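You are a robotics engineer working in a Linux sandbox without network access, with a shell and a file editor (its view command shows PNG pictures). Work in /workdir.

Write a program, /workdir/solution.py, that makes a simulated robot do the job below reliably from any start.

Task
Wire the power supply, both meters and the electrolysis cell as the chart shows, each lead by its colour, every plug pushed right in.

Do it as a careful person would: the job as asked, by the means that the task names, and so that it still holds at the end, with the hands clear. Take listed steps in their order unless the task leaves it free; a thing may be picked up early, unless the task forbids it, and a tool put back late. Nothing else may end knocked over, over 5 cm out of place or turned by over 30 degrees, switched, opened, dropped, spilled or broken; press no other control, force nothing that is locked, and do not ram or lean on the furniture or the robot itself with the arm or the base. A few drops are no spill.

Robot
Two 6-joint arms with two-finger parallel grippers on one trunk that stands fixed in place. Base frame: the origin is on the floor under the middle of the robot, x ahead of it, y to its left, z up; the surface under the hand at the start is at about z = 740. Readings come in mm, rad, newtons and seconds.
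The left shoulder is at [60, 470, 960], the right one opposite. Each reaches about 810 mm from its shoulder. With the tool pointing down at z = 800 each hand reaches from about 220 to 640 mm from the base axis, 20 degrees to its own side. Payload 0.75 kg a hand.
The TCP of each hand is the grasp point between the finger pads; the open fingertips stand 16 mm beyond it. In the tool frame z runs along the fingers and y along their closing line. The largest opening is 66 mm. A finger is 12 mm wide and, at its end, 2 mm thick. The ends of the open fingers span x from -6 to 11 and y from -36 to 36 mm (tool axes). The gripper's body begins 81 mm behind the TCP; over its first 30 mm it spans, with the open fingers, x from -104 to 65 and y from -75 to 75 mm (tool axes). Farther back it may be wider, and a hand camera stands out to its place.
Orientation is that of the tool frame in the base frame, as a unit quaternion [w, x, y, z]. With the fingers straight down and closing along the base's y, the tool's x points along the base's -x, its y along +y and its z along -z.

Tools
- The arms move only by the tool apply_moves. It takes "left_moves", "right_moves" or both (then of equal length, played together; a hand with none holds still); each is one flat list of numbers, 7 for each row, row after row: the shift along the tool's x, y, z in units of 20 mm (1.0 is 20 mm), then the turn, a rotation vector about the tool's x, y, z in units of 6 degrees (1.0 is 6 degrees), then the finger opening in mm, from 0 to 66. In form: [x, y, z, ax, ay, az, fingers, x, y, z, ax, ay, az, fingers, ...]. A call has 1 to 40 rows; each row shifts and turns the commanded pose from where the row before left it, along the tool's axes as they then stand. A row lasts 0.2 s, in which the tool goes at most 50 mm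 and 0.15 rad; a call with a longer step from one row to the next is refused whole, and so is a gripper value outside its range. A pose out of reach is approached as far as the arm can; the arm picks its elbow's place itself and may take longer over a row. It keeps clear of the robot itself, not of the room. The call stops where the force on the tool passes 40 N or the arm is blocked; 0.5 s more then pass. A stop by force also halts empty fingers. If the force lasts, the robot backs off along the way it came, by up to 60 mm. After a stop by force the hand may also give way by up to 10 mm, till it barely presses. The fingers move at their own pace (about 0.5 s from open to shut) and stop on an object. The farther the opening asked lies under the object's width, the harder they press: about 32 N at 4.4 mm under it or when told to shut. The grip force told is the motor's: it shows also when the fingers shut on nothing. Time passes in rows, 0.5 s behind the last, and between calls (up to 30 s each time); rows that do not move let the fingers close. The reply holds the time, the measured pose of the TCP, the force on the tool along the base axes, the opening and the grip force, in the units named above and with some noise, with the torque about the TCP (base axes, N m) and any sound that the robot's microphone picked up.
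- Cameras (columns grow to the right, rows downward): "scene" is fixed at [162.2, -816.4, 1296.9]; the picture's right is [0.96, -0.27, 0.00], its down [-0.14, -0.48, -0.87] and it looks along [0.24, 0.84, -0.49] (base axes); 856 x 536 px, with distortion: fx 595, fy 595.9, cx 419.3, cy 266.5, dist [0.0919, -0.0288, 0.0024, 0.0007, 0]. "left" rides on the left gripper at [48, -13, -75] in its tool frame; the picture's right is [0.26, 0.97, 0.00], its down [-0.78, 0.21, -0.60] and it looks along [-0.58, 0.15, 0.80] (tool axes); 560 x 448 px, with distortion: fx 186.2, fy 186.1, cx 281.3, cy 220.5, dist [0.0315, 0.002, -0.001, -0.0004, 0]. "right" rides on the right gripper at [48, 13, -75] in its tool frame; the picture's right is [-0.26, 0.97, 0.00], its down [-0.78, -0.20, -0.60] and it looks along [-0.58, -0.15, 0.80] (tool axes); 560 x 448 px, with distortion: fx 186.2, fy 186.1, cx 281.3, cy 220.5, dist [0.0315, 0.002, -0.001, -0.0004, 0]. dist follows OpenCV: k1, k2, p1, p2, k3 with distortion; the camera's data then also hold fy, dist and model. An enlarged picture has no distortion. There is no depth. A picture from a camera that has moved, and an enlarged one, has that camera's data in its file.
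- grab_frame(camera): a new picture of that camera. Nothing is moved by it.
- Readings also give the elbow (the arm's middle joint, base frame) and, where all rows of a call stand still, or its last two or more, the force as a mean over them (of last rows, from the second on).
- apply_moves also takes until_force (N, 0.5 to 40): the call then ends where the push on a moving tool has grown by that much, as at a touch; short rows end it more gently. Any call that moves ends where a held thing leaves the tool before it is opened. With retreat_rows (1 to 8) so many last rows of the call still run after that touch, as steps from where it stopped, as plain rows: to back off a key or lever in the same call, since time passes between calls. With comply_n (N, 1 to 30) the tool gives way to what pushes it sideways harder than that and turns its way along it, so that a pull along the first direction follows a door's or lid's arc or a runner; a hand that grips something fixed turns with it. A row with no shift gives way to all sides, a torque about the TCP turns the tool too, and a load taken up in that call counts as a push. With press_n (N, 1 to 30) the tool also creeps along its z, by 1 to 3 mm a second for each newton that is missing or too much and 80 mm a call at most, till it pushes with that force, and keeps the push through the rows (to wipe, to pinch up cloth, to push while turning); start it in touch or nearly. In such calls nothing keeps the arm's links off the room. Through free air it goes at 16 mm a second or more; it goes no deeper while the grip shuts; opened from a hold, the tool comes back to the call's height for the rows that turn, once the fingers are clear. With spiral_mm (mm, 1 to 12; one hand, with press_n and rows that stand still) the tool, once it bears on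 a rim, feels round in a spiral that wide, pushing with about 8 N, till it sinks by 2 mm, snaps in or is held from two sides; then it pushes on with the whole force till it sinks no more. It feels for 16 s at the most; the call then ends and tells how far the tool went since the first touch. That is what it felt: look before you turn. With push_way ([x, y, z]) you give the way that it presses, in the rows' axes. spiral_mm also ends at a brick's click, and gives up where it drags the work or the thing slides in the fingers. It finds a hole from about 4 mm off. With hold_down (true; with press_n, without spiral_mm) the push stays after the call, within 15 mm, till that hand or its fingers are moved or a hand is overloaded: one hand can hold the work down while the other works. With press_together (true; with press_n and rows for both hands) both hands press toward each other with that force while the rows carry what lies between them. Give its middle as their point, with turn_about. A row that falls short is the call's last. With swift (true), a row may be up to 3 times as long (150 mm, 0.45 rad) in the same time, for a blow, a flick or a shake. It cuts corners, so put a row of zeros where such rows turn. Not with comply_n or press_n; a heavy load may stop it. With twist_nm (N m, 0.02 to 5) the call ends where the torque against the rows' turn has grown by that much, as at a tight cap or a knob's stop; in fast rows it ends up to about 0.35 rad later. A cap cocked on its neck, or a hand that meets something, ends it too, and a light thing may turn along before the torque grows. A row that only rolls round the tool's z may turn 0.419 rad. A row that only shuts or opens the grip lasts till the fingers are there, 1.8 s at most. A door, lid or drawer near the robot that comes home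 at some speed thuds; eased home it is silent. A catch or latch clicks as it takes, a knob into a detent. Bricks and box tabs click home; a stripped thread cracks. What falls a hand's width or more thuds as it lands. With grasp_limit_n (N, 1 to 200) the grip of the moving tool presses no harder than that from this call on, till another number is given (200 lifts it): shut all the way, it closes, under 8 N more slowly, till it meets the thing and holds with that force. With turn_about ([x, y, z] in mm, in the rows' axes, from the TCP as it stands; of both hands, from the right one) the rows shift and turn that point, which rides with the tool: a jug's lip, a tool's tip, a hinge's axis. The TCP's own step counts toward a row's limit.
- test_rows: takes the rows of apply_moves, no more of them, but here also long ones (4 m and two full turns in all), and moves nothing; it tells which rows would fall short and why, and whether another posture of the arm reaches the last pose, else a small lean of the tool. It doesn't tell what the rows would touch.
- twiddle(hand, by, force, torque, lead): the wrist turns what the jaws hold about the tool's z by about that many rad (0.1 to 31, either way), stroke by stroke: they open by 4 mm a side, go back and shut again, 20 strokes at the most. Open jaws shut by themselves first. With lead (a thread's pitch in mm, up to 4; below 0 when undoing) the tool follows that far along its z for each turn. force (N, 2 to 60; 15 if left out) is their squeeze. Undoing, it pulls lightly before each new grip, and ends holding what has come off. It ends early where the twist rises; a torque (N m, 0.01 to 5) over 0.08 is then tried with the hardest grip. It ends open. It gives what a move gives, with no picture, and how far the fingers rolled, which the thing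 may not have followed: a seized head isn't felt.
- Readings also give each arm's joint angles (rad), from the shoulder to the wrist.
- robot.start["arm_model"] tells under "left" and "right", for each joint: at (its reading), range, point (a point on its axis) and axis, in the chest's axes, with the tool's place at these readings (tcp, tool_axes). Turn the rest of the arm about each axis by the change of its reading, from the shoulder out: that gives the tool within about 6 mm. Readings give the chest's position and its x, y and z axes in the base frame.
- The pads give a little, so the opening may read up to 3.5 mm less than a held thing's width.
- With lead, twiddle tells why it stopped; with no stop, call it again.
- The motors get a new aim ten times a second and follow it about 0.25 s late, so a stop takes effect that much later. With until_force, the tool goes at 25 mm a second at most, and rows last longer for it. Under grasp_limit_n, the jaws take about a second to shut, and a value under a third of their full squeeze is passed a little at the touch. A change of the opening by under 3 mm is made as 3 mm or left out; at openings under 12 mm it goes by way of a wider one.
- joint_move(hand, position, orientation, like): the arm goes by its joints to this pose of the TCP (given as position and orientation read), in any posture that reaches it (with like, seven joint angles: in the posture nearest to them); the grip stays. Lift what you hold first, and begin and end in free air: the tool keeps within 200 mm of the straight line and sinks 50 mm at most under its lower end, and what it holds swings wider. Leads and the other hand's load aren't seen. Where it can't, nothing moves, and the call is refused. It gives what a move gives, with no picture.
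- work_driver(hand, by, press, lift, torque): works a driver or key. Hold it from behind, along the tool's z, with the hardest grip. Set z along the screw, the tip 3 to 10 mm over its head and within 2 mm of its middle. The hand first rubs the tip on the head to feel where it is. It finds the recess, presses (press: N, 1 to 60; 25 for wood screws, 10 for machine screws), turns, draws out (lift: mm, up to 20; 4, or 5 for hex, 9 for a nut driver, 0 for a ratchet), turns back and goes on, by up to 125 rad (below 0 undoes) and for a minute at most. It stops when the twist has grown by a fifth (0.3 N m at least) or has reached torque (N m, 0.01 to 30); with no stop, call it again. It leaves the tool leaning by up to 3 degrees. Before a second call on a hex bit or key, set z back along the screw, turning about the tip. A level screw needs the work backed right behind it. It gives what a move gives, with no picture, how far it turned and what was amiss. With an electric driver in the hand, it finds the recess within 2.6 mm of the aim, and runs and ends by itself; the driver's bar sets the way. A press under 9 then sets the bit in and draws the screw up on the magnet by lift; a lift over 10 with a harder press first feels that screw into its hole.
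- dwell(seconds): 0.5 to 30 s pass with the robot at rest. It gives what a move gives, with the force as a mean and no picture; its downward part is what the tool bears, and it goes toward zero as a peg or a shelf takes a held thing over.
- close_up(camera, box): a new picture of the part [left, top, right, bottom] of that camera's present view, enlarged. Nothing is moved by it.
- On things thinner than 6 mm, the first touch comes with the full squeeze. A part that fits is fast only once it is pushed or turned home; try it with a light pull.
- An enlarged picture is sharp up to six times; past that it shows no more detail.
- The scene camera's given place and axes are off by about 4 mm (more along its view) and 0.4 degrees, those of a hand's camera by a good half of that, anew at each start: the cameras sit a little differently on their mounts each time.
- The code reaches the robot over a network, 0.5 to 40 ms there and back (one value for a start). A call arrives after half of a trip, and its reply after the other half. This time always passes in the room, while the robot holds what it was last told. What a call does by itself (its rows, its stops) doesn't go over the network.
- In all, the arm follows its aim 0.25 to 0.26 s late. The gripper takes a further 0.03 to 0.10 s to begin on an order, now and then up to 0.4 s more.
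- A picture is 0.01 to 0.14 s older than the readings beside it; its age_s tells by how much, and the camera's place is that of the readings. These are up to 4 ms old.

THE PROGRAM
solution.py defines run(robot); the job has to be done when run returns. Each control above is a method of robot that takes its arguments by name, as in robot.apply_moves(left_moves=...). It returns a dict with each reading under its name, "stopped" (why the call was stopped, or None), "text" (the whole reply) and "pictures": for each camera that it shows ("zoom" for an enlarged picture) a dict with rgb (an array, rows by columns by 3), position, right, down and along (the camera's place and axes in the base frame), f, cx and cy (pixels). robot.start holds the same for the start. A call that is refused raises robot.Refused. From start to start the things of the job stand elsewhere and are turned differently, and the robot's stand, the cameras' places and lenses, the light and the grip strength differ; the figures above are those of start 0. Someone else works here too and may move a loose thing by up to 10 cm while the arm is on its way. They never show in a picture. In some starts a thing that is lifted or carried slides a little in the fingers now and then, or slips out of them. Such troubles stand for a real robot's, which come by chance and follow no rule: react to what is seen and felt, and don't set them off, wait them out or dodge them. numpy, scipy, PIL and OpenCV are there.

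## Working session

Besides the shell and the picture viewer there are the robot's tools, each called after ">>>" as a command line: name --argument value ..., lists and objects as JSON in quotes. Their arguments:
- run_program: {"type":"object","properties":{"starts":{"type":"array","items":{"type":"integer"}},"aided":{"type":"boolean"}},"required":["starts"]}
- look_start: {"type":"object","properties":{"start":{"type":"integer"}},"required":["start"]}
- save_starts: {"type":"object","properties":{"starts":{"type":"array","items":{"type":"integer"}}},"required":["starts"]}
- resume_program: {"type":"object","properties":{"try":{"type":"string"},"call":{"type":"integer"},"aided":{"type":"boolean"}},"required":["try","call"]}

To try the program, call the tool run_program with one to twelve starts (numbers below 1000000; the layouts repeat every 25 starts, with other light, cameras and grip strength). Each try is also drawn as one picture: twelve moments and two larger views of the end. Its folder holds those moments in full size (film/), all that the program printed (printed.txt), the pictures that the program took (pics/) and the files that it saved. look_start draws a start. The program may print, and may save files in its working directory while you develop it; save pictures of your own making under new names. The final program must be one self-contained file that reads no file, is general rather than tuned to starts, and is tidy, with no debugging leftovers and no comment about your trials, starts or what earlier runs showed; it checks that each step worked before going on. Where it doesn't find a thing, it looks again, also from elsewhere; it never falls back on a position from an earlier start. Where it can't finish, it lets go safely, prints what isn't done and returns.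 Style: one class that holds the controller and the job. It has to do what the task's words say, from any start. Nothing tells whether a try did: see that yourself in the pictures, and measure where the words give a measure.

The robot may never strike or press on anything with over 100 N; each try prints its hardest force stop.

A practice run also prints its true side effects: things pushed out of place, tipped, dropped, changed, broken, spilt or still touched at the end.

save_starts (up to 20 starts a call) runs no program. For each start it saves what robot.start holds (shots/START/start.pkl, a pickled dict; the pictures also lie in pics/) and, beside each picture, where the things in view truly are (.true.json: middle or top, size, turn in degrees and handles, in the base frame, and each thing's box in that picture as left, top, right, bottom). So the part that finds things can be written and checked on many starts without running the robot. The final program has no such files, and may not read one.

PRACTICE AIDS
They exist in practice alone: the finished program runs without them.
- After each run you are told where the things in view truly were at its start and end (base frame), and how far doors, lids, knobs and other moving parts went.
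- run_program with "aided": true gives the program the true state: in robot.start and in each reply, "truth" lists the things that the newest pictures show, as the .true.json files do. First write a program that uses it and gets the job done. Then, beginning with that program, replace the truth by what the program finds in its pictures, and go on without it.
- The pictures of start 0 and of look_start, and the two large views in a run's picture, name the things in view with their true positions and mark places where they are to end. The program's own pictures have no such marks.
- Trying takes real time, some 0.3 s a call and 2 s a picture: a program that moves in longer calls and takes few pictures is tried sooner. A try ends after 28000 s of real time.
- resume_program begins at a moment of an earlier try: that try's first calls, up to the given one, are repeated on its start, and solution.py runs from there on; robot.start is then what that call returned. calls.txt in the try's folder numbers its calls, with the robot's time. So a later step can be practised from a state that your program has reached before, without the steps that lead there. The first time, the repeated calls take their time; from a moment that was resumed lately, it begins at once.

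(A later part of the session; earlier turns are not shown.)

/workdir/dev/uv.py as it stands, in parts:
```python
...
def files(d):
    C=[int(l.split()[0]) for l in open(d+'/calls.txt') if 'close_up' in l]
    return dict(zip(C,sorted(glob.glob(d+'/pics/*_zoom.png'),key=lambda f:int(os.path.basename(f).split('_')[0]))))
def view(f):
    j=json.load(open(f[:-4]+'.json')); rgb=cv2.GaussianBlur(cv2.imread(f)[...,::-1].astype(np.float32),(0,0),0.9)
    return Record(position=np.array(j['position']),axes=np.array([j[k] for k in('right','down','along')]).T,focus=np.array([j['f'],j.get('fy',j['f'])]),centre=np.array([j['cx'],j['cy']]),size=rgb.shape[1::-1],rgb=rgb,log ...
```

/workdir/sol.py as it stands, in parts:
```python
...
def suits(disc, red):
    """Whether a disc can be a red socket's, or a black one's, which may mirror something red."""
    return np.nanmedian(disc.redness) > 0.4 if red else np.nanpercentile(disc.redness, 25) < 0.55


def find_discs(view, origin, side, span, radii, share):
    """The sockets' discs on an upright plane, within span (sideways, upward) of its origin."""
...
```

View /workdir/v/m.png

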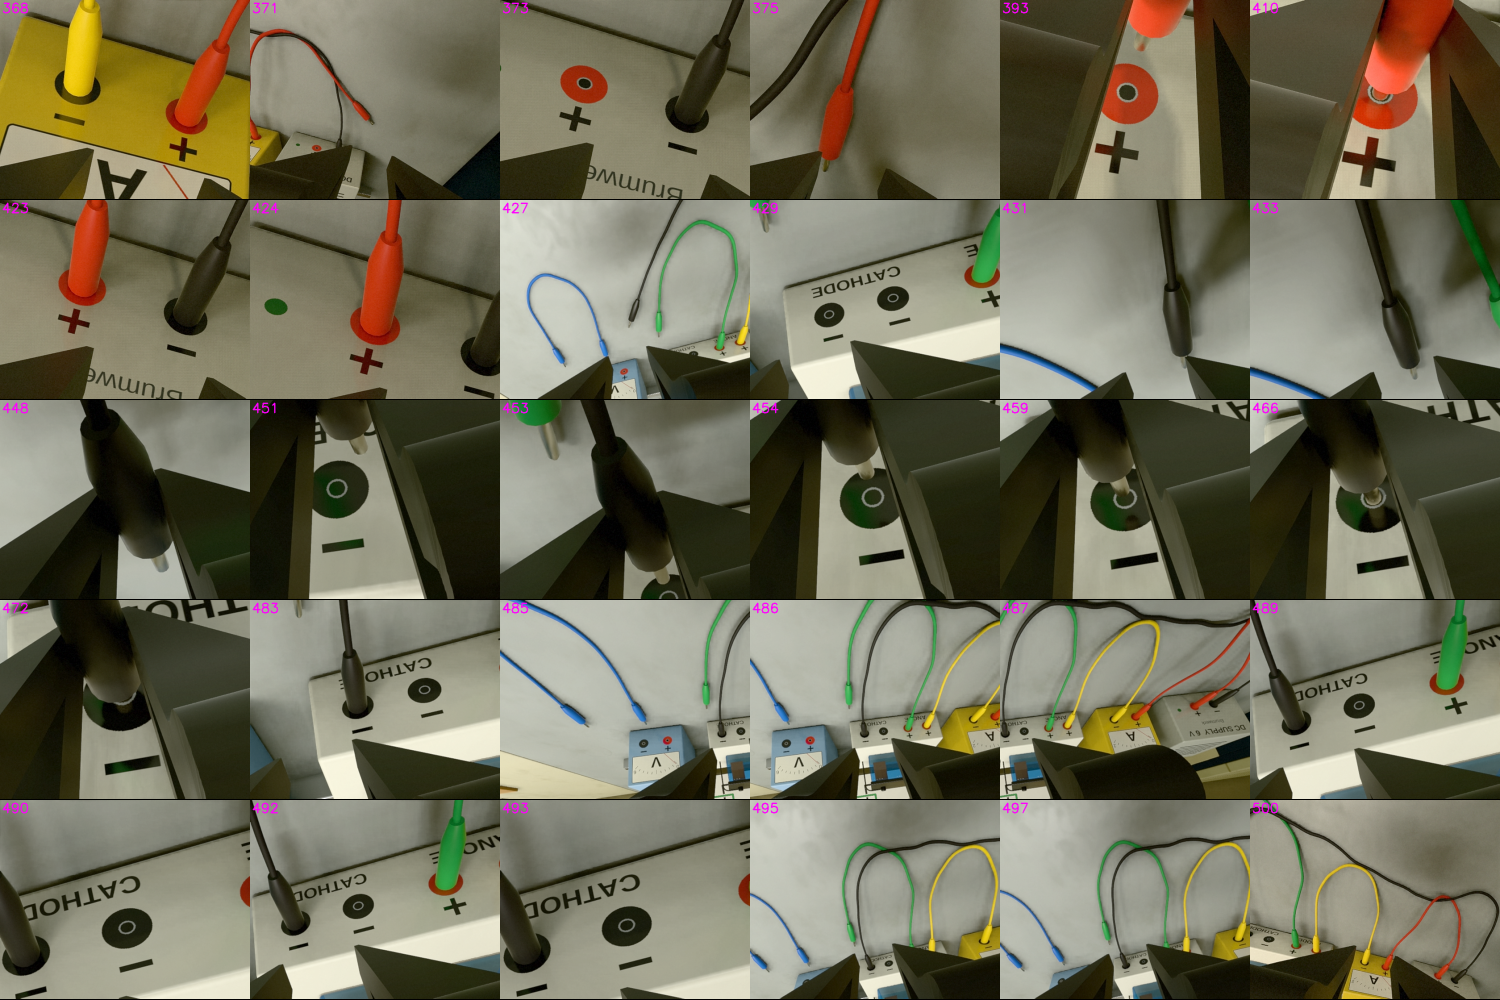

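```bash
cd /workdir; cat dev/uv.py; sed -n 537,797p sol.py
```

```text
import sys,glob,os,json; sys.path[:0]=['/workdir','/workdir/dev']
import cv2,numpy as np,sol
from sol import *
np.set_printoptions(precision=2, suppress=True, linewidth=220)
def files(d):
    C=[int(l.split()[0]) for l in open(d+'/calls.txt') if 'close_up' in l]
    return dict(zip(C,sorted(glob.glob(d+'/pics/*_zoom.png'),key=lambda f:int(os.path.basename(f).split('_')[0]))))
def view(f):
    j=json.load(open(f[:-4]+'.json')); rgb=cv2.GaussianBlur(cv2.imread(f)[...,::-1].astype(np.float32),(0,0),0.9)
    return Record(position=np.array(j['position']),axes=np.array([j[k] for k in('right','down','along')]).T,focus=np.array([j['f'],j.get('fy',j['f'])]),centre=np.array([j['cx'],j['cy']]),size=rgb.shape[1::-1],rgb=rgb,log=np.log(rgb+10))
    """Controls the two arms and does the job."""

    def __init__(self, robot):
        self.robot, self.reading = robot, robot.start
        # The filter's state: (x, y, heading) of each device's face, then each hand's error.
        self.slots = {name: slice(3 * index, 3 * index + 3) for index, name in enumerate(DEVICES)}
        self.state = np.zeros(32)
        self.doubt = np.diag(np.r_[np.zeros(12), HAND_DOUBT, HAND_DOUBT] ** 2)
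        self.located = set()
        self.arms = [self.make_arm("left", 1, slice(12, 22)),
                     self.make_arm("right", -1, slice(22, 32))]
        self.loose = {colour: [] for colour in CHART}
        self.ghosts = {colour: [] for colour in CHART}   # where a sighting proved doubtful
        self.fresh = set()                   # the leads seen since anything was last handled
        self.setbacks = Counter()            # failed tries in a row at each socket's plug
        self.relays = Counter()              # how often each socket's plug has been laid aside
        self.snags = Counter()               # how often a cord has come up with it
        self.entered = set()                 # the sockets where a plug may have stayed
        self.plugged = set()                 # the sockets that have their plugs
        self.home = set()                    # the sockets whose plugs are right in
        self.snapped = False

    # ---------------------------------------------------------------- arms

    def make_arm(self, name, side, slot):
        start = self.robot.start
        model, camera = start["arm_model"][name], start["pictures"][name]
        chest, turn = np.array(start["chest position"]), np.array(start["chest axes"])
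        home = np.array(model["at"])[JOINTS]
        position, axes = self.read_pose(name)
        arm = Record(
            name=name, side=side, slot=slot,
            home=home, tool=(position, axes), limits=np.array(model["range"])[JOINTS],
            axes=unit(np.array(model["axis"])[JOINTS] @ turn),
            points=chest + np.array(model["point"])[JOINTS] @ turn,
            joints=home, command=(position, axes), grip=WIDE, parked=False,
            way=np.zeros(6),                         # how each joint last turned
            slack=SLACK.copy(), bias=np.zeros(3),    # how the arm trails its command
            travelled=0.0,                           # since the hand's error was last measured
            pad=PAD, holds=[],                       # where plugs come to sit in the fingers
            held=None, nearer=0.0, snagged=False,    # the held plug, in the tool's axes
            taken=None)                              # the pose in which it was picked up
        arm.camera = self.mounted(arm, camera)
        arm.overexposed = np.mean(camera["rgb"][..., 1] > 250) > 0.25
        return arm

    def read_pose(self, name):
        real, *vector = unit(np.array(self.reading[name + "_orientation"]))
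        size = np.linalg.norm(vector)
        return (np.array(self.reading[name + "_position"], float),
                rotation(np.array(vector) / size * 2 * np.arctan2(size, real)))

    def pose(self, arm):
        """Where the hand is, with the error of its readings taken out."""
        return corrected(*forward(arm, arm.joints), self.state[arm.slot])

    def joints_for(self, arm, pose, seed=None):
        return inverse(arm, pose, arm.home if seed is None else seed, self.state[arm.slot])

    def strain(self, arm, *poses):
        """How awkward the poses are for the arm; infinite where it can't take one of them."""
        worst = 0.0
        for pose in poses:
            joints = self.joints_for(arm, pose)
            if joints is None or self.collides(pose):
                return np.inf
            spare, (elbow, forearm, wrist) = room(arm, joints), joints[2:5]
            if spare < 0.06 or elbow < 0.33 or wrist < 0.14 or abs(forearm) > 1.8:
                return np.inf
            worst = max(worst, 3 * (0.4 - wrist), 2 * (0.7 - elbow), 4 * (0.2 - spare))
        return worst

    def collides(self, pose, margin=4.0):
        """Whether a hand in this pose comes within the margin of a device."""
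        points = pose[0] + HAND_POINTS @ pose[1].T
        for name in self.located:
            origin, axes = self.face(name)
            behind, left, height = ((points - origin) @ axes.T).T
            for front, back, half, top in DEVICES[name].solids:
                if np.any((behind > front - margin) & (behind < back + margin)
                          & (np.abs(left) < half + margin) & (height < top + margin)):
                    return True
        return False

    def play(self, arm, commands, **options):
        """Sends the arm through the commanded poses. Tells whether it ran to the end."""
        rows, last = [], arm.command
        for command in commands:
            for pose in poses_between(last, command, 48, 0.14):
                rows.append((pose, [*(last[1].T @ (pose[0] - last[0]) / 20),
                                    *(np.degrees(turn_of(last[1].T @ pose[1])) / 6), arm.grip]))
                last = pose
        arm.parked = False
        for first in range(0, len(rows), 40):
            batch = rows[first:first + 40]
            before = self.read_pose(arm.name)
            numbers = [float(number) for _, row in batch for number in row]
            self.reading = self.robot.apply_moves(**{arm.name + "_moves": numbers}, **options)
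            self.snapped |= "snap" in self.reading["text"]
            now = self.read_pose(arm.name)
            read = np.array(self.reading[arm.name + "_joint angles"])[JOINTS]
            joints = inverse(arm, now, read)
            arm.joints = read if joints is None else joints
            arm.travelled += (np.linalg.norm(now[0] - before[0])
                              + 200 * np.linalg.norm(turn_of(now[1] @ before[1].T)))
            if self.reading["stopped"] or "out of reach" in self.reading["text"]:
                arm.command = now
                return False
            arm.command = batch[-1][0]
        return True

    @staticmethod
    def aim(arm, joints, way):
        """The command that holds joints there which have been turning that way."""
        position, axes, _ = forward(arm, joints + way * arm.slack - SAG)
        return position + arm.bias, axes

    def move(self, arm, *goals, step=35.0, free=True, **options):
        """Takes the hand to the goals in straight lines, leading each joint by its friction."""
        joints, start, commands = arm.joints, self.pose(arm), []
        for goal in goals:
            for pose in poses_between(start, goal, step, 0.11):
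                before, joints = joints, self.joints_for(arm, pose, joints)
                if joints is None:
                    raise Trouble(f"the {arm.name} arm can't get there")
                arm.way = np.sign(joints - before) * (np.abs(joints - before) > 5e-4)
                if not commands:
                    commands.append(self.aim(arm, before, arm.way))
                commands.append(self.aim(arm, joints, arm.way))
            start = goal
        if not self.play(arm, commands + commands[-1:] * 3, **options):
            raise Trouble(f"the {arm.name} arm was stopped")
        if free:
            arm.bias += 0.4 * np.clip(start[0] - self.pose(arm)[0], -8, 8)
            arm.slack[:3] += 0.12 * np.clip(arm.way * (joints - arm.joints), -0.01, 0.01)[:3]
            arm.slack = np.clip(arm.slack, 0.4 * SLACK, 2.5 * SLACK)

    def nudge(self, arm, shift):
        """Shifts the command a little, and across the slack of any joint that has to turn back."""
        jacobian = forward(arm, arm.joints)[2]
        turns = np.linalg.lstsq(jacobian, np.r_[shift, 0, 0, 0], rcond=None)[0]
        way = np.where(np.abs(turns) > 1e-3, np.sign(turns), arm.way)
        across = jacobian[:3, :3] @ (0.7 * (way - arm.way) * arm.slack)[:3]
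        arm.way = way
        if not self.play(arm, [(arm.command[0] + shift + across, arm.command[1])]):
            raise Trouble(f"the {arm.name} arm was stopped")

    def slide(self, arm, point, target, direction, step, give):
        """Leads a point of the hand in small steps along a line to the target.

        Gives 0 when it is there, or else how far the command has run on after something held it up.
        """
        def way_left():
            position, axes = self.pose(arm)
            return target - position - axes @ point

        def load():
            return -direction @ self.reading[arm.name + "_ft_force"]

        behind, lightest = 0.0, load()
        while behind < give and load() < lightest + TOUCH:
            left, lightest = way_left() @ direction, min(lightest, load())
            if left < 1:
                return 0.0
            aside = 0.7 * (way_left() - left * direction)
            ahead = min(step, left + 0.5)
            aside /= max(1, np.linalg.norm(aside) / (0.6 * ahead))
            self.nudge(arm, ahead * direction + aside)
            behind = max(0.0, behind + 0.85 * ahead - (left - way_left() @ direction))
        return max(behind, 0.5)

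    def travel(self, arm, goal, near=30.0):
        """Takes the hand to a pose by a way above the leads and in front of the devices."""
        for other in self.arms:
            if other is not arm and not other.parked:
                self.park(other)
        self.move(arm, *self.detour(arm, goal, near), goal)

    def detour(self, arm, goal, near=30.0):
        """The corners of a way to the goal that is clear of the devices and of the joints' ends."""
        start = self.pose(arm)
        low, high = sorted((start[0][1], goal[0][1]))
        faces = [self.face(name)[0] for name in self.located]
        front = min([x for x, y, _ in faces if low - 140 < y < high + 140], default=np.inf) - 75
        ways = [[(np.array([min(x, front), y, max(z, TABLE + height)]), axes)
                 for (x, y, z), axes in (start, goal)] for height in (85, 140, 190)]
        upright = np.array([330, np.clip((low + high) / 2, -420, 420), TABLE + 170]), hand_axes(15)
        ways += [[first, upright, last] for first, last in ways]
        if np.linalg.norm((goal[0] - start[0])[:2]) < near:
            ways.insert(0, [start])
        clear = []
        for way in ways:
            poses = [pose for leg in zip(way, way[1:] + [goal])
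                     for pose in poses_between(*leg, 20, 0.15)]
            if not any(self.collides(pose, 0) for pose in poses):
                clear.append([pose for pose in way if pose is not start])
                if self.can_follow(arm, poses):
                    return clear[-1]
        if not clear:
            raise Trouble("a device is in the hand's way")
        return clear[0]

    def can_follow(self, arm, poses):
        joints = arm.joints
        for pose in poses:
            joints = self.joints_for(arm, pose, joints)
            if joints is None or room(arm, joints) < 0.03:
                return False
        return True

    def park(self, arm):
        goal = np.array([300, 380 * arm.side, TABLE + 240]), hand_axes(10)
        self.move(arm, *self.detour(arm, goal), goal, step=45)
        arm.parked = True

    def set_grip(self, arm, opening, **options):
        arm.grip = opening
        self.play(arm, [arm.command] * 3, **options)

    def width(self, arm):
        return self.reading[arm.name + "_gripper_width"]

    # ---------------------------------------------------------------- seeing

    def mounted(self, arm, picture):
        """A picture's camera in the tool's axes."""
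        position, axes = self.read_pose(arm.name)
        frame = np.array([picture[key] for key in ("right", "down", "along")]).T
        return Record(position=axes.T @ (picture["position"] - position),
                      axes=rotation(turn_of(axes.T @ frame)),
                      focus=np.array([picture["f"], picture.get("fy", picture["f"])]),
                      centre=np.array([picture["cx"], picture["cy"]]),
                      size=picture["rgb"].shape[1::-1])

    @staticmethod
    def placed(camera, pose):
        """The view of a hand's camera when the hand is in this pose."""
        view = Record(**vars(camera))
        view.position, view.axes = pose[0] + pose[1] @ camera.position, pose[1] @ camera.axes
        view.mount = camera
        return view

    def photo(self, arm, box):
        reply = self.robot.close_up(camera=arm.name, box=[int(edge) for edge in box])
        picture = reply["pictures"]["zoom"]
        camera = self.mounted(arm, picture)
        camera.rgb = cv2.GaussianBlur(picture["rgb"].astype(np.float32), (0, 0), 0.9)
        if arm.overexposed:
            camera.rgb = unclipped(camera.rgb)
        camera.log = np.log(camera.rgb + 10)
        return self.placed(camera, self.pose(arm))

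    def look_at(self, arm, points, margin):
        """An enlarged picture that shows the points and a margin round them."""
        view = self.placed(arm.camera, self.pose(arm))
        corners = np.array(points)[:, None] + margin * np.vstack([np.eye(3), -np.eye(3)])
        pixels, size = project(view, corners.reshape(-1, 3)), np.array(view.size)
        half = size / 2 * np.clip((np.ptp(pixels, axis=0) / size).max(), 1 / 6, 0.8)
        middle = np.clip((pixels.min(0) + pixels.max(0)) / 2, half, size - half)
        return self.photo(arm, np.r_[middle - half, middle + half])
```

```bash
cd /workdir/dev; cat > t60.py <<'E'
from uv import *
F=files('../runs/037_start518')
for c in (3,119,171,179,191,211,246,249,251,429,451,454,466,483,486,489,492):
    v=view(F[c]); out=[]
    for d in find_discs(v,np.array([533,-100,775.]),np.array([0,1.,0]),(220,30),(7.5,8.4,9.5,10.7,12),0.45):
        out.append((d.place.round(0),'R' if suits(d,True) else 'K'))
    print(c,v.position.round(0),sorted([(int(p[1]),int(p[0]),k) for p,k in out]))
E
python3 t60.py; sed -n 429,484p ../runs/037_start518/calls.txt | cut -d' ' -f1,2,4 | sed 's/apply_moves/m/' | tr '\n' ';'
```

```text
3 [230.   5. 960.] [(-282, 533, 'R'), (-181, 540, 'K'), (-140, 540, 'K'), (-86, 535, 'R'), (-45, 533, 'R')]
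119 [374. -33. 910.] [(-116, 547, 'K'), (-60, 538, 'R'), (-19, 534, 'R')]
171 [380. -27. 913.] [(-112, 548, 'K'), (-56, 538, 'R'), (-16, 541, 'R')]
179 [382. -55. 916.] [(-73, 533, 'R'), (-33, 532, 'R'), (18, 575, 'K')]
191 [378. -25. 918.] [(-74, 533, 'R'), (-33, 532, 'R')]
211 [383. -48. 834.] [(-35, 531, 'R')]
246 [385. -12. 917.] [(-69, 535, 'R'), (-29, 536, 'R')]
249 [ 272.  117. 1037.] [(-63, 534, 'R'), (-24, 535, 'R')]
251 [365.  61. 925.] [(58, 526, 'K'), (106, 523, 'R')]
429 [ 382. -133.  911.] [(-143, 546, 'K'), (-102, 546, 'K'), (-47, 550, 'R')]
451 [ 399. -124.  835.] [(-140, 538, 'K')]
454 [ 408. -133.  835.] [(-141, 537, 'K')]
466 [ 428. -134.  834.] [(-145, 558, 'K')]
483 [ 386. -149.  910.] [(-143, 546, 'K'), (-102, 546, 'K')]
486 [ 243. -147.  953.] [(-299, 561, 'K'), (-251, 564, 'R'), (-132, 556, 'K'), (-91, 559, 'K'), (-43, 536, 'R'), (-4, 535, 'R'), (98, 535, 'K')]
489 [ 385. -113.  912.] [(-144, 547, 'K'), (-103, 547, 'K'), (-52, 539, 'R')]
492 [ 385. -112.  911.] [(-144, 547, 'K'), (-103, 547, 'K'), (-52, 539, 'R')]
429 581.5 close_up;430 584.5 m;431 584.6 close_up;432 588.0 m;433 588.0 close_up;434 592.8 m;435 594.1 m;436 594.9 m;437 595.6 m;438 596.4 m;439 597.1 m;440 597.9 m;441 598.6 m;442 599.4 m;443 600.1 m;444 600.9 m;445 602.4 m;446 603.5 m;447 606.1 m;448 606.2 close_up;449 609.5 m;450 611.9 m;451 612.0 close_up;452 614.6 m;453 614.7 close_up;454 614.8 close_up;455 615.6 m;456 616.4 m;457 617.1 m;458 617.9 m;459 617.9 close_up;460 618.7 m;461 619.5 m;462 620.2 m;463 621.0 m;464 621.7 m;465 622.5 m;466 622.5 close_up;467 624.2 m;468 625.9 m;469 627.5 m;470 629.0 m;471 630.0 m;472 630.0 close_up;473 631.7 m;474 633.3 m;475 634.8 m;476 636.4 m;477 638.0 m;478 639.6 m;479 640.7 m;480 642.1 m;481 644.4 m;482 646.9 m;483 647.0 close_up;484 650.1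 m;
```

```bash
cd /workdir; awk '$2>1750 && $2<2330 {printf "%s%s(%d) ", $1,($4=="close_up"?"c":""),$2}' runs/037_start518/calls.txt | cut -c1-5500; head -c 600 runs/037_start518/calls.txt; grep -v "close_up$\|apply_moves$" runs/037_start518/calls.txt | head; sed -n 944,1035p sol.py
```

```text
1128(1753) 1129c(1753) 1130(1756) 1131c(1756) 1132(1762) 1133(1763) 1134(1764) 1135(1765) 1136(1765) 1137(1766) 1138(1767) 1139(1768) 1140(1768) 1141(1769) 1142(1770) 1143(1772) 1144(1773) 1145(1775) 1146c(1775) 1147(1778) 1148(1780) 1149c(1780) 1150(1783) 1151c(1783) 1152c(1783) 1153(1784) 1154(1784) 1155(1785) 1156(1786) 1157c(1786) 1158(1787) 1159(1787) 1160(1788) 1161(1789) 1162(1790) 1163(1791) 1164(1791) 1165c(1791) 1166(1793) 1167(1795) 1168(1796) 1169(1797) 1170c(1797) 1171(1799) 1172(1800) 1173(1802) 1174(1804) 1175(1805) 1176(1806) 1177(1808) 1178(1811) 1179c(1811) 1180c(1811) 1181(1814) 1182(1818) 1183c(1818) 1184(1821) 1185c(1821) 1186(1826) 1187(1830) 1188c(1830) 1189(1835) 1190(1838) 1191c(1838) 1192(1843) 1193(1845) 1194c(1846) 1195(1850) 1196(1852) 1197c(1852) 1198(1856) 1199(1858) 1200c(1858) 1201(1862) 1202(1865) 1203c(1865) 1204(1872) 1205c(1872) 1206(1877) 1207(1881) 1208c(1881) 1209(1886) 1210(1889) 1211c(1890) 1212(1898) 1213c(1898) 1214(1903) 1215c(1903) 1216(1907) 1217c(1907) 1218(1911) 1219c(1911) 1220(1917) 1221c(1917) 1222(1923) 1223c(1923) 1224(1927) 1225(1930) 1226c(1930) 1227(1935) 1228c(1935) 1229(1940) 1230c(1940) 1231(1943) 1232(1946) 1233c(1946) 1234(1951) 1235c(1951) 1236(1957) 1237c(1957) 1238(1963) 1239c(1963) 1240(1967) 1241(1970) 1242c(1970) 1243(1974) 1244c(1974) 1245(1978) 1246c(1978) 1247(1986) 1248c(1986) 1249(1997) 1250c(1997) 1251(2000) 1252c(2000) 1253(2010) 1254c(2010) 1255(2016) 1256(2017) 1257(2018) 1258(2019) 1259(2020) 1260(2020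) 1261(2021) 1262(2022) 1263(2023) 1264(2024) 1265(2025) 1266(2026) 1267(2028) 1268(2029) 1269(2031) 1270(2036) 1271c(2036) 1272(2039) 1273c(2039) 1274(2044) 1275c(2044) 1276(2048) 1277(2052) 1278c(2052) 1279(2057) 1280(2059) 1281c(2059) 1282(2063) 1283(2066) 1284c(2066) 1285(2070) 1286c(2070) 1287(2075) 1288c(2075) 1289(2080) 1290(2083) 1291c(2083) 1292(2088) 1293c(2088) 1294(2092) 1295(2096) 1296c(2096) 1297(2101) 1298(2103) 1299c(2103) 1300(2106) 1301(2109) 1302c(2109) 1303(2114) 1304c(2114) 1305(2119) 1306c(2119) 1307(2125) 1308(2130) 1309(2136) 1310(2141) 1311(2147) 1312(2153) 1313(2158) 1314(2164) 1315(2169) 1316(2174) 1317(2178) 1318(2182) 1319(2187) 1320(2193) 1321(2199) 1322(2204) 1323(2210) 1324(2215) 1325(2220) 1326(2225) 1327(2231) 1328(2235) 1329(2241) 1330(2245) 1331(2249) 1332(2254) 1333(2260) 1334(2264) 1335(2269) 1336(2275) 1337(2279) 1338(2282) 1339c(2282) 1340c(2283) 1341(2285) 1342c(2285) 1343c(2285) 1344(2289) 1345c(2289) 1346c(2289) 1347(2292) 1348(2295) 1349c(2295) 1350(2296) 1351(2296) 1352(2297) 1353(2298) 1354(2299) 1355(2300) 1356(2302) 1357(2303) 1358(2305) 1359(2306) 1360(2308) 1361(2309) 1362(2311) 1363(2313) 1364(2314) 1365(2316) 1366(2317) 1367(2318) 1368(2320) 1369(2322) 1370(2324) 1371c(2324) 1372c(2325) 1373(2328) 
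1 3.0 s apply_moves
2 6.2 s apply_moves
3 6.3 s close_up
4 7.8 s close_up
5 9.1 s close_up
6 13.1 s apply_moves
7 13.2 s close_up
8 14.3 s close_up
9 15.5 s close_up
10 19.9 s apply_moves
11 19.9 s close_up
12 21.0 s close_up
13 22.2 s close_up
14 26.3 s apply_moves
15 30.4 s apply_moves
16 30.5 s close_up
17 31.6 s close_up
18 32.8 s close_up
19 36.6 s apply_moves
20 36.6 s close_up
21 37.6 s close_up
22 38.7 s close_up
23 42.9 s apply_moves
24 43.0 s close_up
25 43.7 s close_up
26 44.2 s close_up
27 47.6 s apply_moves
28 50.1 s apply_moves
29 50.1 s close_up
30 53.8 s apply_moves
31 57.2 s a
    def hidden(self, view):
        """The pixels that show the fingers, a device or a plug that is in."""
        mask = np.zeros(view.size[::-1], np.uint8)
        solids = []
        for name in self.located:
            origin, axes = self.face(name)
            solids += [origin + lattice((front - 2, back), (-half - 3, half + 3), (0, top)) @ axes
                       for front, back, half, top in DEVICES[name].solids]
        for socket in self.plugged:
            middle, inward = self.plug_at(socket, PIN)
            solids.append(middle + PLUG_SURFACE * [1, 1.3, 1.3] @ axes_along(inward))
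        for solid in solids:
            if ((solid - view.position) @ view.axes[:, 2]).min() > 10:
                cv2.fillConvexPoly(mask, cv2.convexHull(project(view, solid).astype(np.int32)), 1)
        rows, columns = np.indices(mask.shape)
        rays = np.dstack([(np.dstack([columns, rows]) - view.centre) / view.focus,
                          np.ones(mask.shape)]) @ view.mount.axes.T
        return (mask > 0) | (rays[..., 0] < -0.45 * rays[..., 2])

    def overview(self, x, y, colour):
        """Looks down on the table round a place. Gives the sightings of plugs of that colour."""
        arm = self.arms[int(y < 0)]
        self.travel(arm, (np.array([x - 80, y, TABLE + 230]), hand_axes(15)))
        view = self.look_at(arm, lattice((x - 110, x + 110), (y - 150, y + 150), [PLUG_Z]), 10)
        low, high = np.clip([[x - 130, y - 170], [x + 130, y + 170]], *WORKSPACE)
        # A plug that is in can pass for one on the table behind it.
        sights = [self.plug_at(socket, PIN)[0] - view.position
                  for socket in self.plugged.intersection(CHART[colour])]
        ghosts = self.ghosts[colour] + [
            view.position + sight * (PLUG_Z - view.position[2]) / sight[2] for sight in sights]
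        sightings = []
        for quality, plug in find_plugs(view, colour, low, high, self.hidden(view)):
            doubts = sum(np.linalg.norm(plug[0] - ghost) < 20 for ghost in ghosts)
            sightings.append((quality * 0.3 ** doubts, plug))
        return sightings

    def unwired(self, colour):
        return [socket for socket in CHART[colour] if socket not in self.plugged]

    def search(self, colour):
        """Looks for as many loose plugs of a colour as there are open sockets for them."""
        mouths = [self.socket(socket)[0] for socket in self.unwired(colour)]
        likely = [plug[0][1] for plug in self.loose[colour]] or [mouth[1] for mouth in mouths]
        if np.ptp(likely) < 180:
            likely = [np.mean(likely)]
        others = sorted(range(-400, 501, 150), key=lambda y: min(abs(y - near) for near in likely))
        sightings, self.loose[colour] = [], []
        for back, y in [*product([105], likely + others), *product([170], others)]:
            sightings += self.overview(self.front() - back, y, colour)
            best = pooled(sightings)[:len(mouths)]
            if sum(quality > SURE for quality, _ in best) == len(mouths):
                break
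        if not best:
            raise Trouble(f"no loose {colour} plug is to be seen")
        least = min(SURE, 0.3 * best[0][0])
        self.loose[colour] = [plug for quality, plug in best if quality > least]
        self.fresh.add(colour)

    def replace(self, colour, plug, plugs):
        """Puts other plugs in the place of one among the loose plugs."""
        self.loose[colour] = [other for other in self.loose[colour] if other is not plug] + plugs

    def distrust(self, colour, plug):
        """Has a lead looked for anew, with less faith in what is seen where this plug was."""
        self.fresh.discard(colour)
        self.ghosts[colour].append(plug[0])

    def sight_loose(self, arm, colour, plug, grasp):
        """Looks at a plug from above its grasp. Gives it, and whether a cord lies along it."""
        arm.grip = OPEN
        for _ in range(4):
            self.travel(arm, self.grasp_pose(plug, grasp, arm.pad, back=12, above=38))
            corners = lattice((-52, 32), (-35, 35), [0])
            view = self.look_at(arm, plug[0] + corners @ axes_along(plug[1]), 3)
            found = find_plugs(view, colour, plug[0] - 50, plug[0] + 50, self.hidden(view), plug[1])
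            found = [(quality, other) for quality, other in found if other[0][2] < PLUG_Z + 15]
            if not found:
                self.distrust(colour, plug)
                raise Trouble(f"the {colour} plug isn't where it was")
            plugs = [other for quality, other in found if quality > 0.35 * found[0][0]]
            before, plug = plug, min(plugs, key=lambda other: np.linalg.norm(other[0] - plug[0]))
            self.replace(colour, before, [plug])
            if not np.isfinite(self.strain(arm, self.grasp_pose(plug, grasp))):
                raise Trouble(f"the {colour} plug can't be taken as planned")
            if np.linalg.norm(plug[0] - before[0]) < 12 and plug[1] @ before[1] > 0.98:
                break
        return plug, overlain(view, colour, plug) > 1.05

    # ---------------------------------------------------------------- planning

    @staticmethod
```

```bash
cd /workdir; cat > solution.py <<'E'
import cv2
def run(robot):
    print(robot.start["text"][:1500])
    for cam in ("scene", "left", "right"):
        cv2.imwrite(f"x_{cam}.png", robot.grab_frame(camera=cam)["pictures"][cam]["rgb"][..., ::-1])
E
cd dev; python3 - <<'E'
from uv import *
F=files('../runs/037_start518')
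for c in (1299,1302,1304,1306,1339):
    v=view(F[c]); print(c,v.position.round(0),v.axes[:,2])
E
```

```text
1299 [ 209. -389. 1020.] [ 0.82 -0.2  -0.54]
1302 [ 211.  201. 1036.] [ 0.78  0.15 -0.61]
1304 [ 212.  346. 1033.] [ 0.77  0.15 -0.61]
1306 [ 212.  495. 1032.] [ 0.76  0.16 -0.64]
1339 [ 386. -268.  911.] [ 0.93 -0.14 -0.34]
```

>>> resume_program --try "037_start518" --call 1308

```text
start 518: the program ran to its end; ended at 2131 s after 3 calls; force stops 4, the hardest at 49 N; side effects: none; picture: runs/039_start518/film.png
truly, at the start (base frame, mm): red lead middle [292.0, 220.0, 744.0]; red plug middle [353.0, 304.0, 746.0], turned -64.0 degrees; red plug middle [402.0, 228.0, 746.0], turned -62.0 degrees; yellow lead middle [340.0, 115.0, 743.0]; yellow plug middle [446.0, 138.0, 746.0], turned -105.0 degrees; yellow plug middle [420.0, 42.0, 746.0], turned -105.0 degrees; black lead middle [275.0, -23.0, 742.0]; black plug middle [410.0, 170.0, 746.0], turned -93.0 degrees; black plug middle [432.0, -216.0, 746.0], turned -89.0 degrees; green lead middle [364.0, -113.0, 743.0]; green plug middle [467.0, -62.0, 746.0], turned -92.0 degrees; green plug middle [463.0, -172.0, 746.0], turned -92.0 degrees; blue lead middle [386.0, -335.0, 743.0]; blue plug middle [488.0, -297.0, 746.0], turned -97.0 degrees; blue plug middle [475.0, -397.0, 746.0], turned -97.0 degrees; electrolysis cell middle [589.0, -94.0, 814.0], turned -86.0 degrees
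truly, at the end (base frame, mm): red lead middle [427.0, 182.0, 764.0]; red plug middle [525.0, 126.0, 775.0], turned -90.0 degrees; red plug middle [513.0, 248.0, 775.0], turned 89.0 degrees; yellow lead middle [422.0, -2.0, 759.0]; yellow plug middle [525.0, 78.0, 775.0], turned -90.0 degrees; yellow plug middle [494.0, -78.0, 775.0], turned -78.0 degrees; black lead middle [408.0, 54.0, 751.0]; black plug middle [514.0, 292.0, 775.0], turned -91.0 degrees; black plug middle [522.0, -207.0, 775.0], turned -78.0 degrees; green lead middle [419.0, -204.0, 756.0]; green plug middle [502.0, -117.0, 775.0], turned -78.0 degrees; green plug middle [525.0, -269.0, 775.0], turned -90.0 degrees; blue lead middle [405.0, -335.0, 752.0]; blue plug middle [525.0, -317.0, 775.0], turned -90.0 degrees; blue plug middle [470.0, -375.0, 746.0], turned -80.0 degrees; power supply middle [585.0, 268.0, 796.0], turned -91.0 degrees
clock: 2130.5
left_position: [400.4, 557.7, 834.4]
left_orientation: [0.092, 0.011, 0.996, -0.012]
left_ft_force: [-2.0, -3.7, 7.6]
left_wrist_torque: [0.97, 0.11, 0.26]
left_gripper_width: 18.4
left_finger_force: 0.1
left_joint angles: [-0.297, 0.168, 0.0, 2.203, 0.14, 0.607, -0.426]
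left_elbow: [164.0, 502.0, 1246.0]
right_position: [299.9, -388.2, 978.2]
right_orientation: [0.132, 0.011, 0.991, -0.031]
right_ft_force: [-0.2, 0.5, -0.6]
right_wrist_torque: [-0.02, -0.08, 0.01]
right_gripper_width: 24.0
right_finger_force: 0.0
right_joint angles: [0.468, -0.45, 0.0, 2.311, -0.201, 1.082, 0.567]
right_elbow: [-9.1, -505.0, 1255.9]
left joints allow a turn about the tool's z of: [2.618, -3.491]
chest position: [-0.0, 0.0, 960.0]
chest axes: [[1.0, 0.0, 0.0002], [0.0, 1.0, 0.0003], [-0.0002, -0.0003, 1.0]]
stops so far: 7, the hardest at 49 N
stopped in row 6 (left hand): the force on the tool passed its limit at 49 N (the readings are from after the stop); the commanded pose is now the measured one
```

```bash
cd /workdir; cp sol.py solution.py; ls runs/039_start518; python3 - <<'E'
import cv2,numpy as np
a=cv2.imread('runs/039_start518/x_scene.png'); b=cv2.imread('runs/039_start518/x_left.png')
b=cv2.resize(b,(670,536))
im=np.hstack([a,b]); im=(255*(im/255.)**0.7).astype(np.uint8)
cv2.imwrite('v/m.png',im)
E
sed -n 1035,1293p sol.py
```

```text
calls.txt
film
film.png
pics
printed.txt
solution.py
x_left.png
x_right.png
x_scene.png
    @staticmethod
    def grasp_pose(plug, grasp, pad=PAD, back=0.0, above=0.0):
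        """The hand's pose in which it takes a plug, or so far behind and above that."""
        heading = heading_of(plug[1]) + np.radians(grasp.turn)
        tilt = grasp.tilt + np.degrees(np.arcsin(plug[1][2])) * np.cos(np.radians(grasp.turn))
        axes = rotation(level(heading) * np.radians(grasp.roll)) @ hand_axes(tilt, heading)
        handle = plug[0] + (HANDLE + grasp.forward) * plug[1]
        return handle - back * level(heading) + above * UP - axes @ pad, axes

    @staticmethod
    def carrying(held, plug, roll=0.0):
        """The hand's pose that brings a plug, held so in the tool's axes, to the given place."""
        left = unit(np.array([0, 1, 0]) - held[1][1] * held[1])
        in_hand = np.array([held[1], left, np.cross(held[1], left)])
        axes = rotation(-plug[1] * np.radians(roll)) @ axes_along(plug[1]).T @ in_hand
        return plug[0] - axes @ held[0], axes

    @staticmethod
    def held_at(tilt):
        """A plug in the tool's axes when it has been taken with that tilt."""
        direction = hand_axes(tilt)[0]
        return PAD - HANDLE * direction, direction

    def plan_roll(self, arm, tilt, socket):
        """The cost and the roll about the plug with which the arm reaches a socket best."""
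        held, options = self.held_at(tilt), []
        for roll in np.array([0, 10, 20, 30, 40]) * arm.side:
            poses = [self.carrying(held, self.plug_at(socket, depth), roll) for depth in (-40, PIN)]
            beyond = self.joints_for(arm, self.carrying(held, self.plug_at(socket, PIN + 18), roll))
            if beyond is not None and beyond[2] > 0.3 and beyond[1] < arm.limits[1, 1] - 0.04:
                tight = self.collides(poses[1], 8)
                options.append((self.strain(arm, *poses) + abs(roll) / 40 + tight / 2, roll))
                if options[-1][0] <= (abs(roll) + 10) / 40:
                    break
        return min(options, default=(np.inf, 0))

    def grasp_strain(self, arm, plug, grasp):
        """How awkward it is to take a plug so, to look at it before and to draw it back after."""
        position, axes = self.grasp_pose(plug, grasp)
        fingers = position + (FINGER_POINTS @ axes.T)[:, None] + np.outer([0, 10, 20, 30], UP)
        for socket in self.plugged:
            middle, inward = self.plug_at(socket, PIN)
            along, aside, above = np.moveaxis((fingers - middle) @ axes_along(inward).T, -1, 0)
            if np.any((along > -TIP - 4) & (np.hypot(aside, above) < 9)):
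                return np.inf
        drawn = plug[0] - 28 * plug[1], plug[1]
        return self.strain(arm, (position, axes), self.grasp_pose(plug, grasp, back=12, above=38),
                           self.grasp_pose(drawn, grasp, above=10))

    def plan(self, plug, socket):
        """The arm, grasp and roll that serve to take a plug and to push it in, or None."""
        options = []
        for arm, tilt in product(self.arms, TILTS):
            cost = self.grasp_strain(arm, plug, Grasp(tilt)) + abs(tilt - 27) / 40
            if np.isfinite(cost):
                further, roll = self.plan_roll(arm, tilt, socket)
                if np.isfinite(further):
                    options.append((cost + further, arm, Grasp(tilt), roll))
        return min(options, key=lambda option: option[0])[1:] if options else None

    def pairs(self):
        """The loose plug that is meant for each open socket, so that no lead gets twisted."""
        pairs = {}
        for colour, plugs in self.loose.items():
            sockets = self.unwired(colour)
            if len(plugs) == 1:
                middle = plugs[0][0]
                sockets.sort(key=lambda socket: np.linalg.norm(self.socket(socket)[0] - middle))
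            pairs.update(zip(sockets, sorted(plugs, key=lambda plug: -plug[0][1])))
        return pairs

    def ends(self, colour, waiting):
        """A lead's two plugs when all but the waiting ones are in their sockets."""
        return [waiting.get(socket) or self.plug_at(socket, PIN) for socket in CHART[colour]]

    def in_way(self, socket, colour, waiting):
        """The points of a lead that could lie over the plug for a socket."""
        points = lead_between(self.ends(colour, waiting), CORD_LENGTHS[colour])
        if socket in CHART[colour]:
            return points[:-45] if CHART[colour].index(socket) else points[45:]
        return points

    def next_socket(self):
        """The first socket of the order that covers loose plugs least and drags them least."""
        pairs = self.pairs()

        def waiting(left):
            return {socket: pairs[socket] for socket in left}

        @lru_cache(None)
        def covered(socket, colour, left):
            return cover(pairs[socket], self.in_way(socket, colour, waiting(left))) ** 2 / 30

        @lru_cache(None)
        def span(colour, left):
            first, second = self.ends(colour, waiting(left))
            return first[0][1] - second[0][1]

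        @lru_cache(None)
        def cost_from(socket, left):
            own, rest = COLOURS[socket], left - {socket}
            lying = {colour: left.intersection(CHART[colour]) for colour in CHART}
            cost = sum(covered(socket, colour, ends) * (0.3 if len(ends) == 2 else 1)
                       for colour, ends in lying.items())
            if len(lying[own]) == 2:
                before, after = span(own, lying[own]), span(own, lying[own] - {socket})
                cost += 0.15 * abs(after - before - 30) + 0.5 * max(0, 50 - after)
                cost += sum(covered(other, own, lying[own]) for other in left - lying[own])
            return cost + min((cost_from(other, rest) for other in rest), default=0)

        return min(pairs, key=lambda socket: ((self.setbacks[socket] + self.relays[socket]) // 4,
                                              cost_from(socket, frozenset(pairs))))

    def grasps(self, plug, forward):
        """The arms and grasps that can take a plug from the table, the plainest first."""
        tilts = (25, 12, 38, 0, 48, 60) if hangs(plug) else (25, 12, 38, 0, 48)
        options = product(tilts, (0, -25, 25, -42, 42), (0, 180), (0, -16, 16))
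        arms = sorted(self.arms, key=lambda arm: -arm.side * plug[0][1])
        for tilt, skew, turn, roll in sorted(options, key=lambda option: np.abs(
                np.subtract(option, (25, 0, 0, 0))) @ (0.5, 1, 0.1, 2.5)):
            for arm in arms:
                grasp = Grasp(tilt, turn + skew, roll, forward)
                if np.isfinite(self.grasp_strain(arm, plug, grasp)):
                    yield arm, grasp

    def cords(self, socket, waiting):
        """The points of all leads that could lie over the plug for a socket."""
        return np.vstack([self.in_way(socket, colour, waiting) for colour in CHART])

    def spots(self, plug, socket, toll):
        """Places to lay the plug for a socket at, the clearest first; each mm costs the toll."""
        mouth = self.socket(socket)[0]
        now, later = self.cords(socket, self.pairs()), self.cords(socket, {})
        backs = 90, 110, 130, 160, np.clip(mouth[0] - plug[0][0] + 20, 70, 190)
        asides = np.r_[np.arange(-90, 91, 15), np.linspace(0, mouth[1] - plug[0][1], 7)]
        spots = [np.array([mouth[0] - back, plug[0][1] + aside, PLUG_Z])
                 for back, aside in product(backs, asides) if abs(aside) >= 30]
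        return sorted(spots, key=lambda spot: (
            cover((spot, level(0)), now) + 0.6 * cover((spot, level(0)), later)
            + toll * np.linalg.norm(spot - plug[0]) + 0.05 * abs(spot - mouth)[1]))

    def plan_relay(self, plug, socket, ways, tangled):
        """One of the ways (arm, grasp) to take a plug, and a place and grasp for laying it down.

        From there the plug can be wired, or else it is at least nearer to its socket. A tangled
        plug goes only a short way, as it may drag a cord along.
        """
        heading, spots = heading_of(plug[1]), self.spots(plug, socket, 0.8 if tangled else 0.15)
        ahead = level(heading - np.clip(heading, -1.6, 1.6))
        good = (spot for spot in spots if tangled or all(
            self.plan((spot + [0, aside, 0], level(0)), socket) for aside in (-15, 15)))
        nearer = sorted(spots, key=lambda spot: abs(spot - self.socket(socket)[0])[1])
        for spot in chain(good, nearer):
            for arm, grasp in ways:
                laying = Grasp(min(grasp.tilt, 42), 180 * (grasp.turn > 90), 0, grasp.forward)
                if np.isfinite(self.grasp_strain(arm, (spot, ahead), laying)):
                    return arm, grasp, (spot, ahead), laying
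        raise Trouble("there is no place to lay the plug at")

    # ---------------------------------------------------------------- handling

    def take(self, arm, colour, plug, grasp):
        """Picks a plug up from the table."""
        def pose(back=0.0, above=0.0):
            return self.grasp_pose(plug, grasp, arm.pad, back, above)

        def lower(above, give):
            position, axes = pose(above=above)
            return self.slide(arm, arm.pad, position + axes @ arm.pad, -UP, 3.0, give)

        self.fresh.clear()
        # The fingers come from behind nearly shut, so that they part any cords over the plug.
        unsure = 0.0 if arm.holds else 5.0
        low, high = sorted((0.0, PLUG_Z - plug[0][2]))
        high, low = high + unsure, -4 if hangs(plug) else low - 10
        arm.grip = AJAR
        self.move(arm, pose(22, high + 30), pose(22, high + 19), pose(0, high + 18), step=7)
        skew = abs(np.tan(np.radians(grasp.turn)))
        for opening in (NARROW + unsure + 3 * (colour == "black"), OPEN + 6):
            self.set_grip(arm, opening + 17 * skew)
            pressed = lower(high + 4, 8) or lower(low, 2.6)
            if (self.pose(arm)[0] - pose()[0])[2] < high + 6 + abs(grasp.roll) / 4:
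                break
            self.move(arm, pose(above=high + 20), step=4, free=False)
        else:
            raise Trouble(f"something is in the fingers' way at the {colour} plug")
        self.play(arm, [(arm.command[0] + pressed * UP, arm.command[1])])
        self.shut(arm)
        if not 8.5 < self.width(arm) < 12.5:
            raise Trouble("the fingers didn't close on the plug alone")
        position, axes = self.pose(arm)
        direction = unit(np.cross(axes[:, 1], axes_along(plug[1])[2]))
        direction = axes.T @ direction * np.sign(direction @ plug[1])
        arm.held = arm.pad - (HANDLE + grasp.forward) * direction, direction
        arm.taken, arm.nearer = (position, axes), NEARER
        self.move(arm, *[(position + above * UP - back * plug[1], axes)
                         for back, above in ((0, 6), (25, 10), (32, 28))], step=10)
        if self.sight_held(arm, colour) and grasp == Grasp(grasp.tilt) and not hangs(plug):
            middle, direction = arm.held
            arm.holds.append(middle + (PAD - middle) @ direction * direction)
            arm.pad = PAD + np.clip(np.median(arm.holds, 0) - PAD, -6, 6)

    def shut(self, arm):
        """Closes the fingers gently, and then grips hard."""
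        self.set_grip(arm, SHUT, grasp_limit_n=15)
        self.set_grip(arm, SHUT, grasp_limit_n=200)

    def check_held(self, arm):
        if self.width(arm) < 7:
            raise Trouble("the plug slipped out of the fingers")

    def draw_nearer(self, arm, share):
        """Takes the held plug to be nearer to the hand's camera by a share of its distance."""
        middle, direction = arm.held
        arm.held = middle + share * (arm.camera.position - middle), direction

    def sight_held(self, arm, colour):
        """Measures how the plug sits in the fingers. Gives how far it is from what was thought."""
        self.check_held(arm)
        position, axes = self.pose(arm)
        plug = position + axes @ arm.held[0], axes @ arm.held[1]
        view = self.look_at(arm, [plug[0] - 27 * plug[1], plug[0] + 20 * plug[1]], 10)
        plug = view.position + (plug[0] - view.position) / (1 - arm.nearer), plug[1]
        near = np.sign(arm.camera.position[1])

        def visible(points):
            return (points[:, 0] < -17) | ((points[:, 0] > 3) & (points[:, 1] * near < 2))

        def fit(pitch, doubt):
            start = varied(plug, np.array([0, 0, -HANDLE * pitch, 0, pitch]))
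            _, start = best_start(view, colour, start, np.arange(-12, 12.1),
                                  np.arange(-3, 3.1, 0.75), [0])
            return fit_plug(view, colour, plug, np.array([3, 2, 2, 0.015, doubt]), start, visible)

        # The plug is taken to have pivoted between the pads only where that fits plainly better.
        fits = [fit(0, 0.03)]
        for pitch in (0,) if fits[0][1] > 0.5 else (0, -0.3, 0.3):
            pivoted, share = fit(pitch, 0.2)
            fits.append((pivoted, share - (0.06 if pivoted[1] @ plug[1] < 0.99 else 1)))
        plug, share = max(fits, key=lambda found: found[1])
        arm.snagged = snagged(view, colour, plug)
        if share < 0.4:
            return 0.0
        before, arm.held = arm.held, (axes.T @ (plug[0] - position), axes.T @ plug[1])
        self.draw_nearer(arm, arm.nearer)
        return np.linalg.norm(np.subtract(arm.held, before), axis=1) @ (1, 80)

    def lay_down(self, arm, pose):
        self.travel(arm, (pose[0] + 24 * UP, pose[1]), near=110)
        self.move(arm, (pose[0] + UP, pose[1]), step=8, free=False)
        self.let_go(arm)

    def let_go(self, arm):
        """Opens the fingers and draws them away."""
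        self.set_grip(arm, OPEN)
        arm.held = None
        position, axes = self.pose(arm)
        self.move(arm, *[(position - back * axes[:, 2], axes) for back in (20, 45)], step=12)
```

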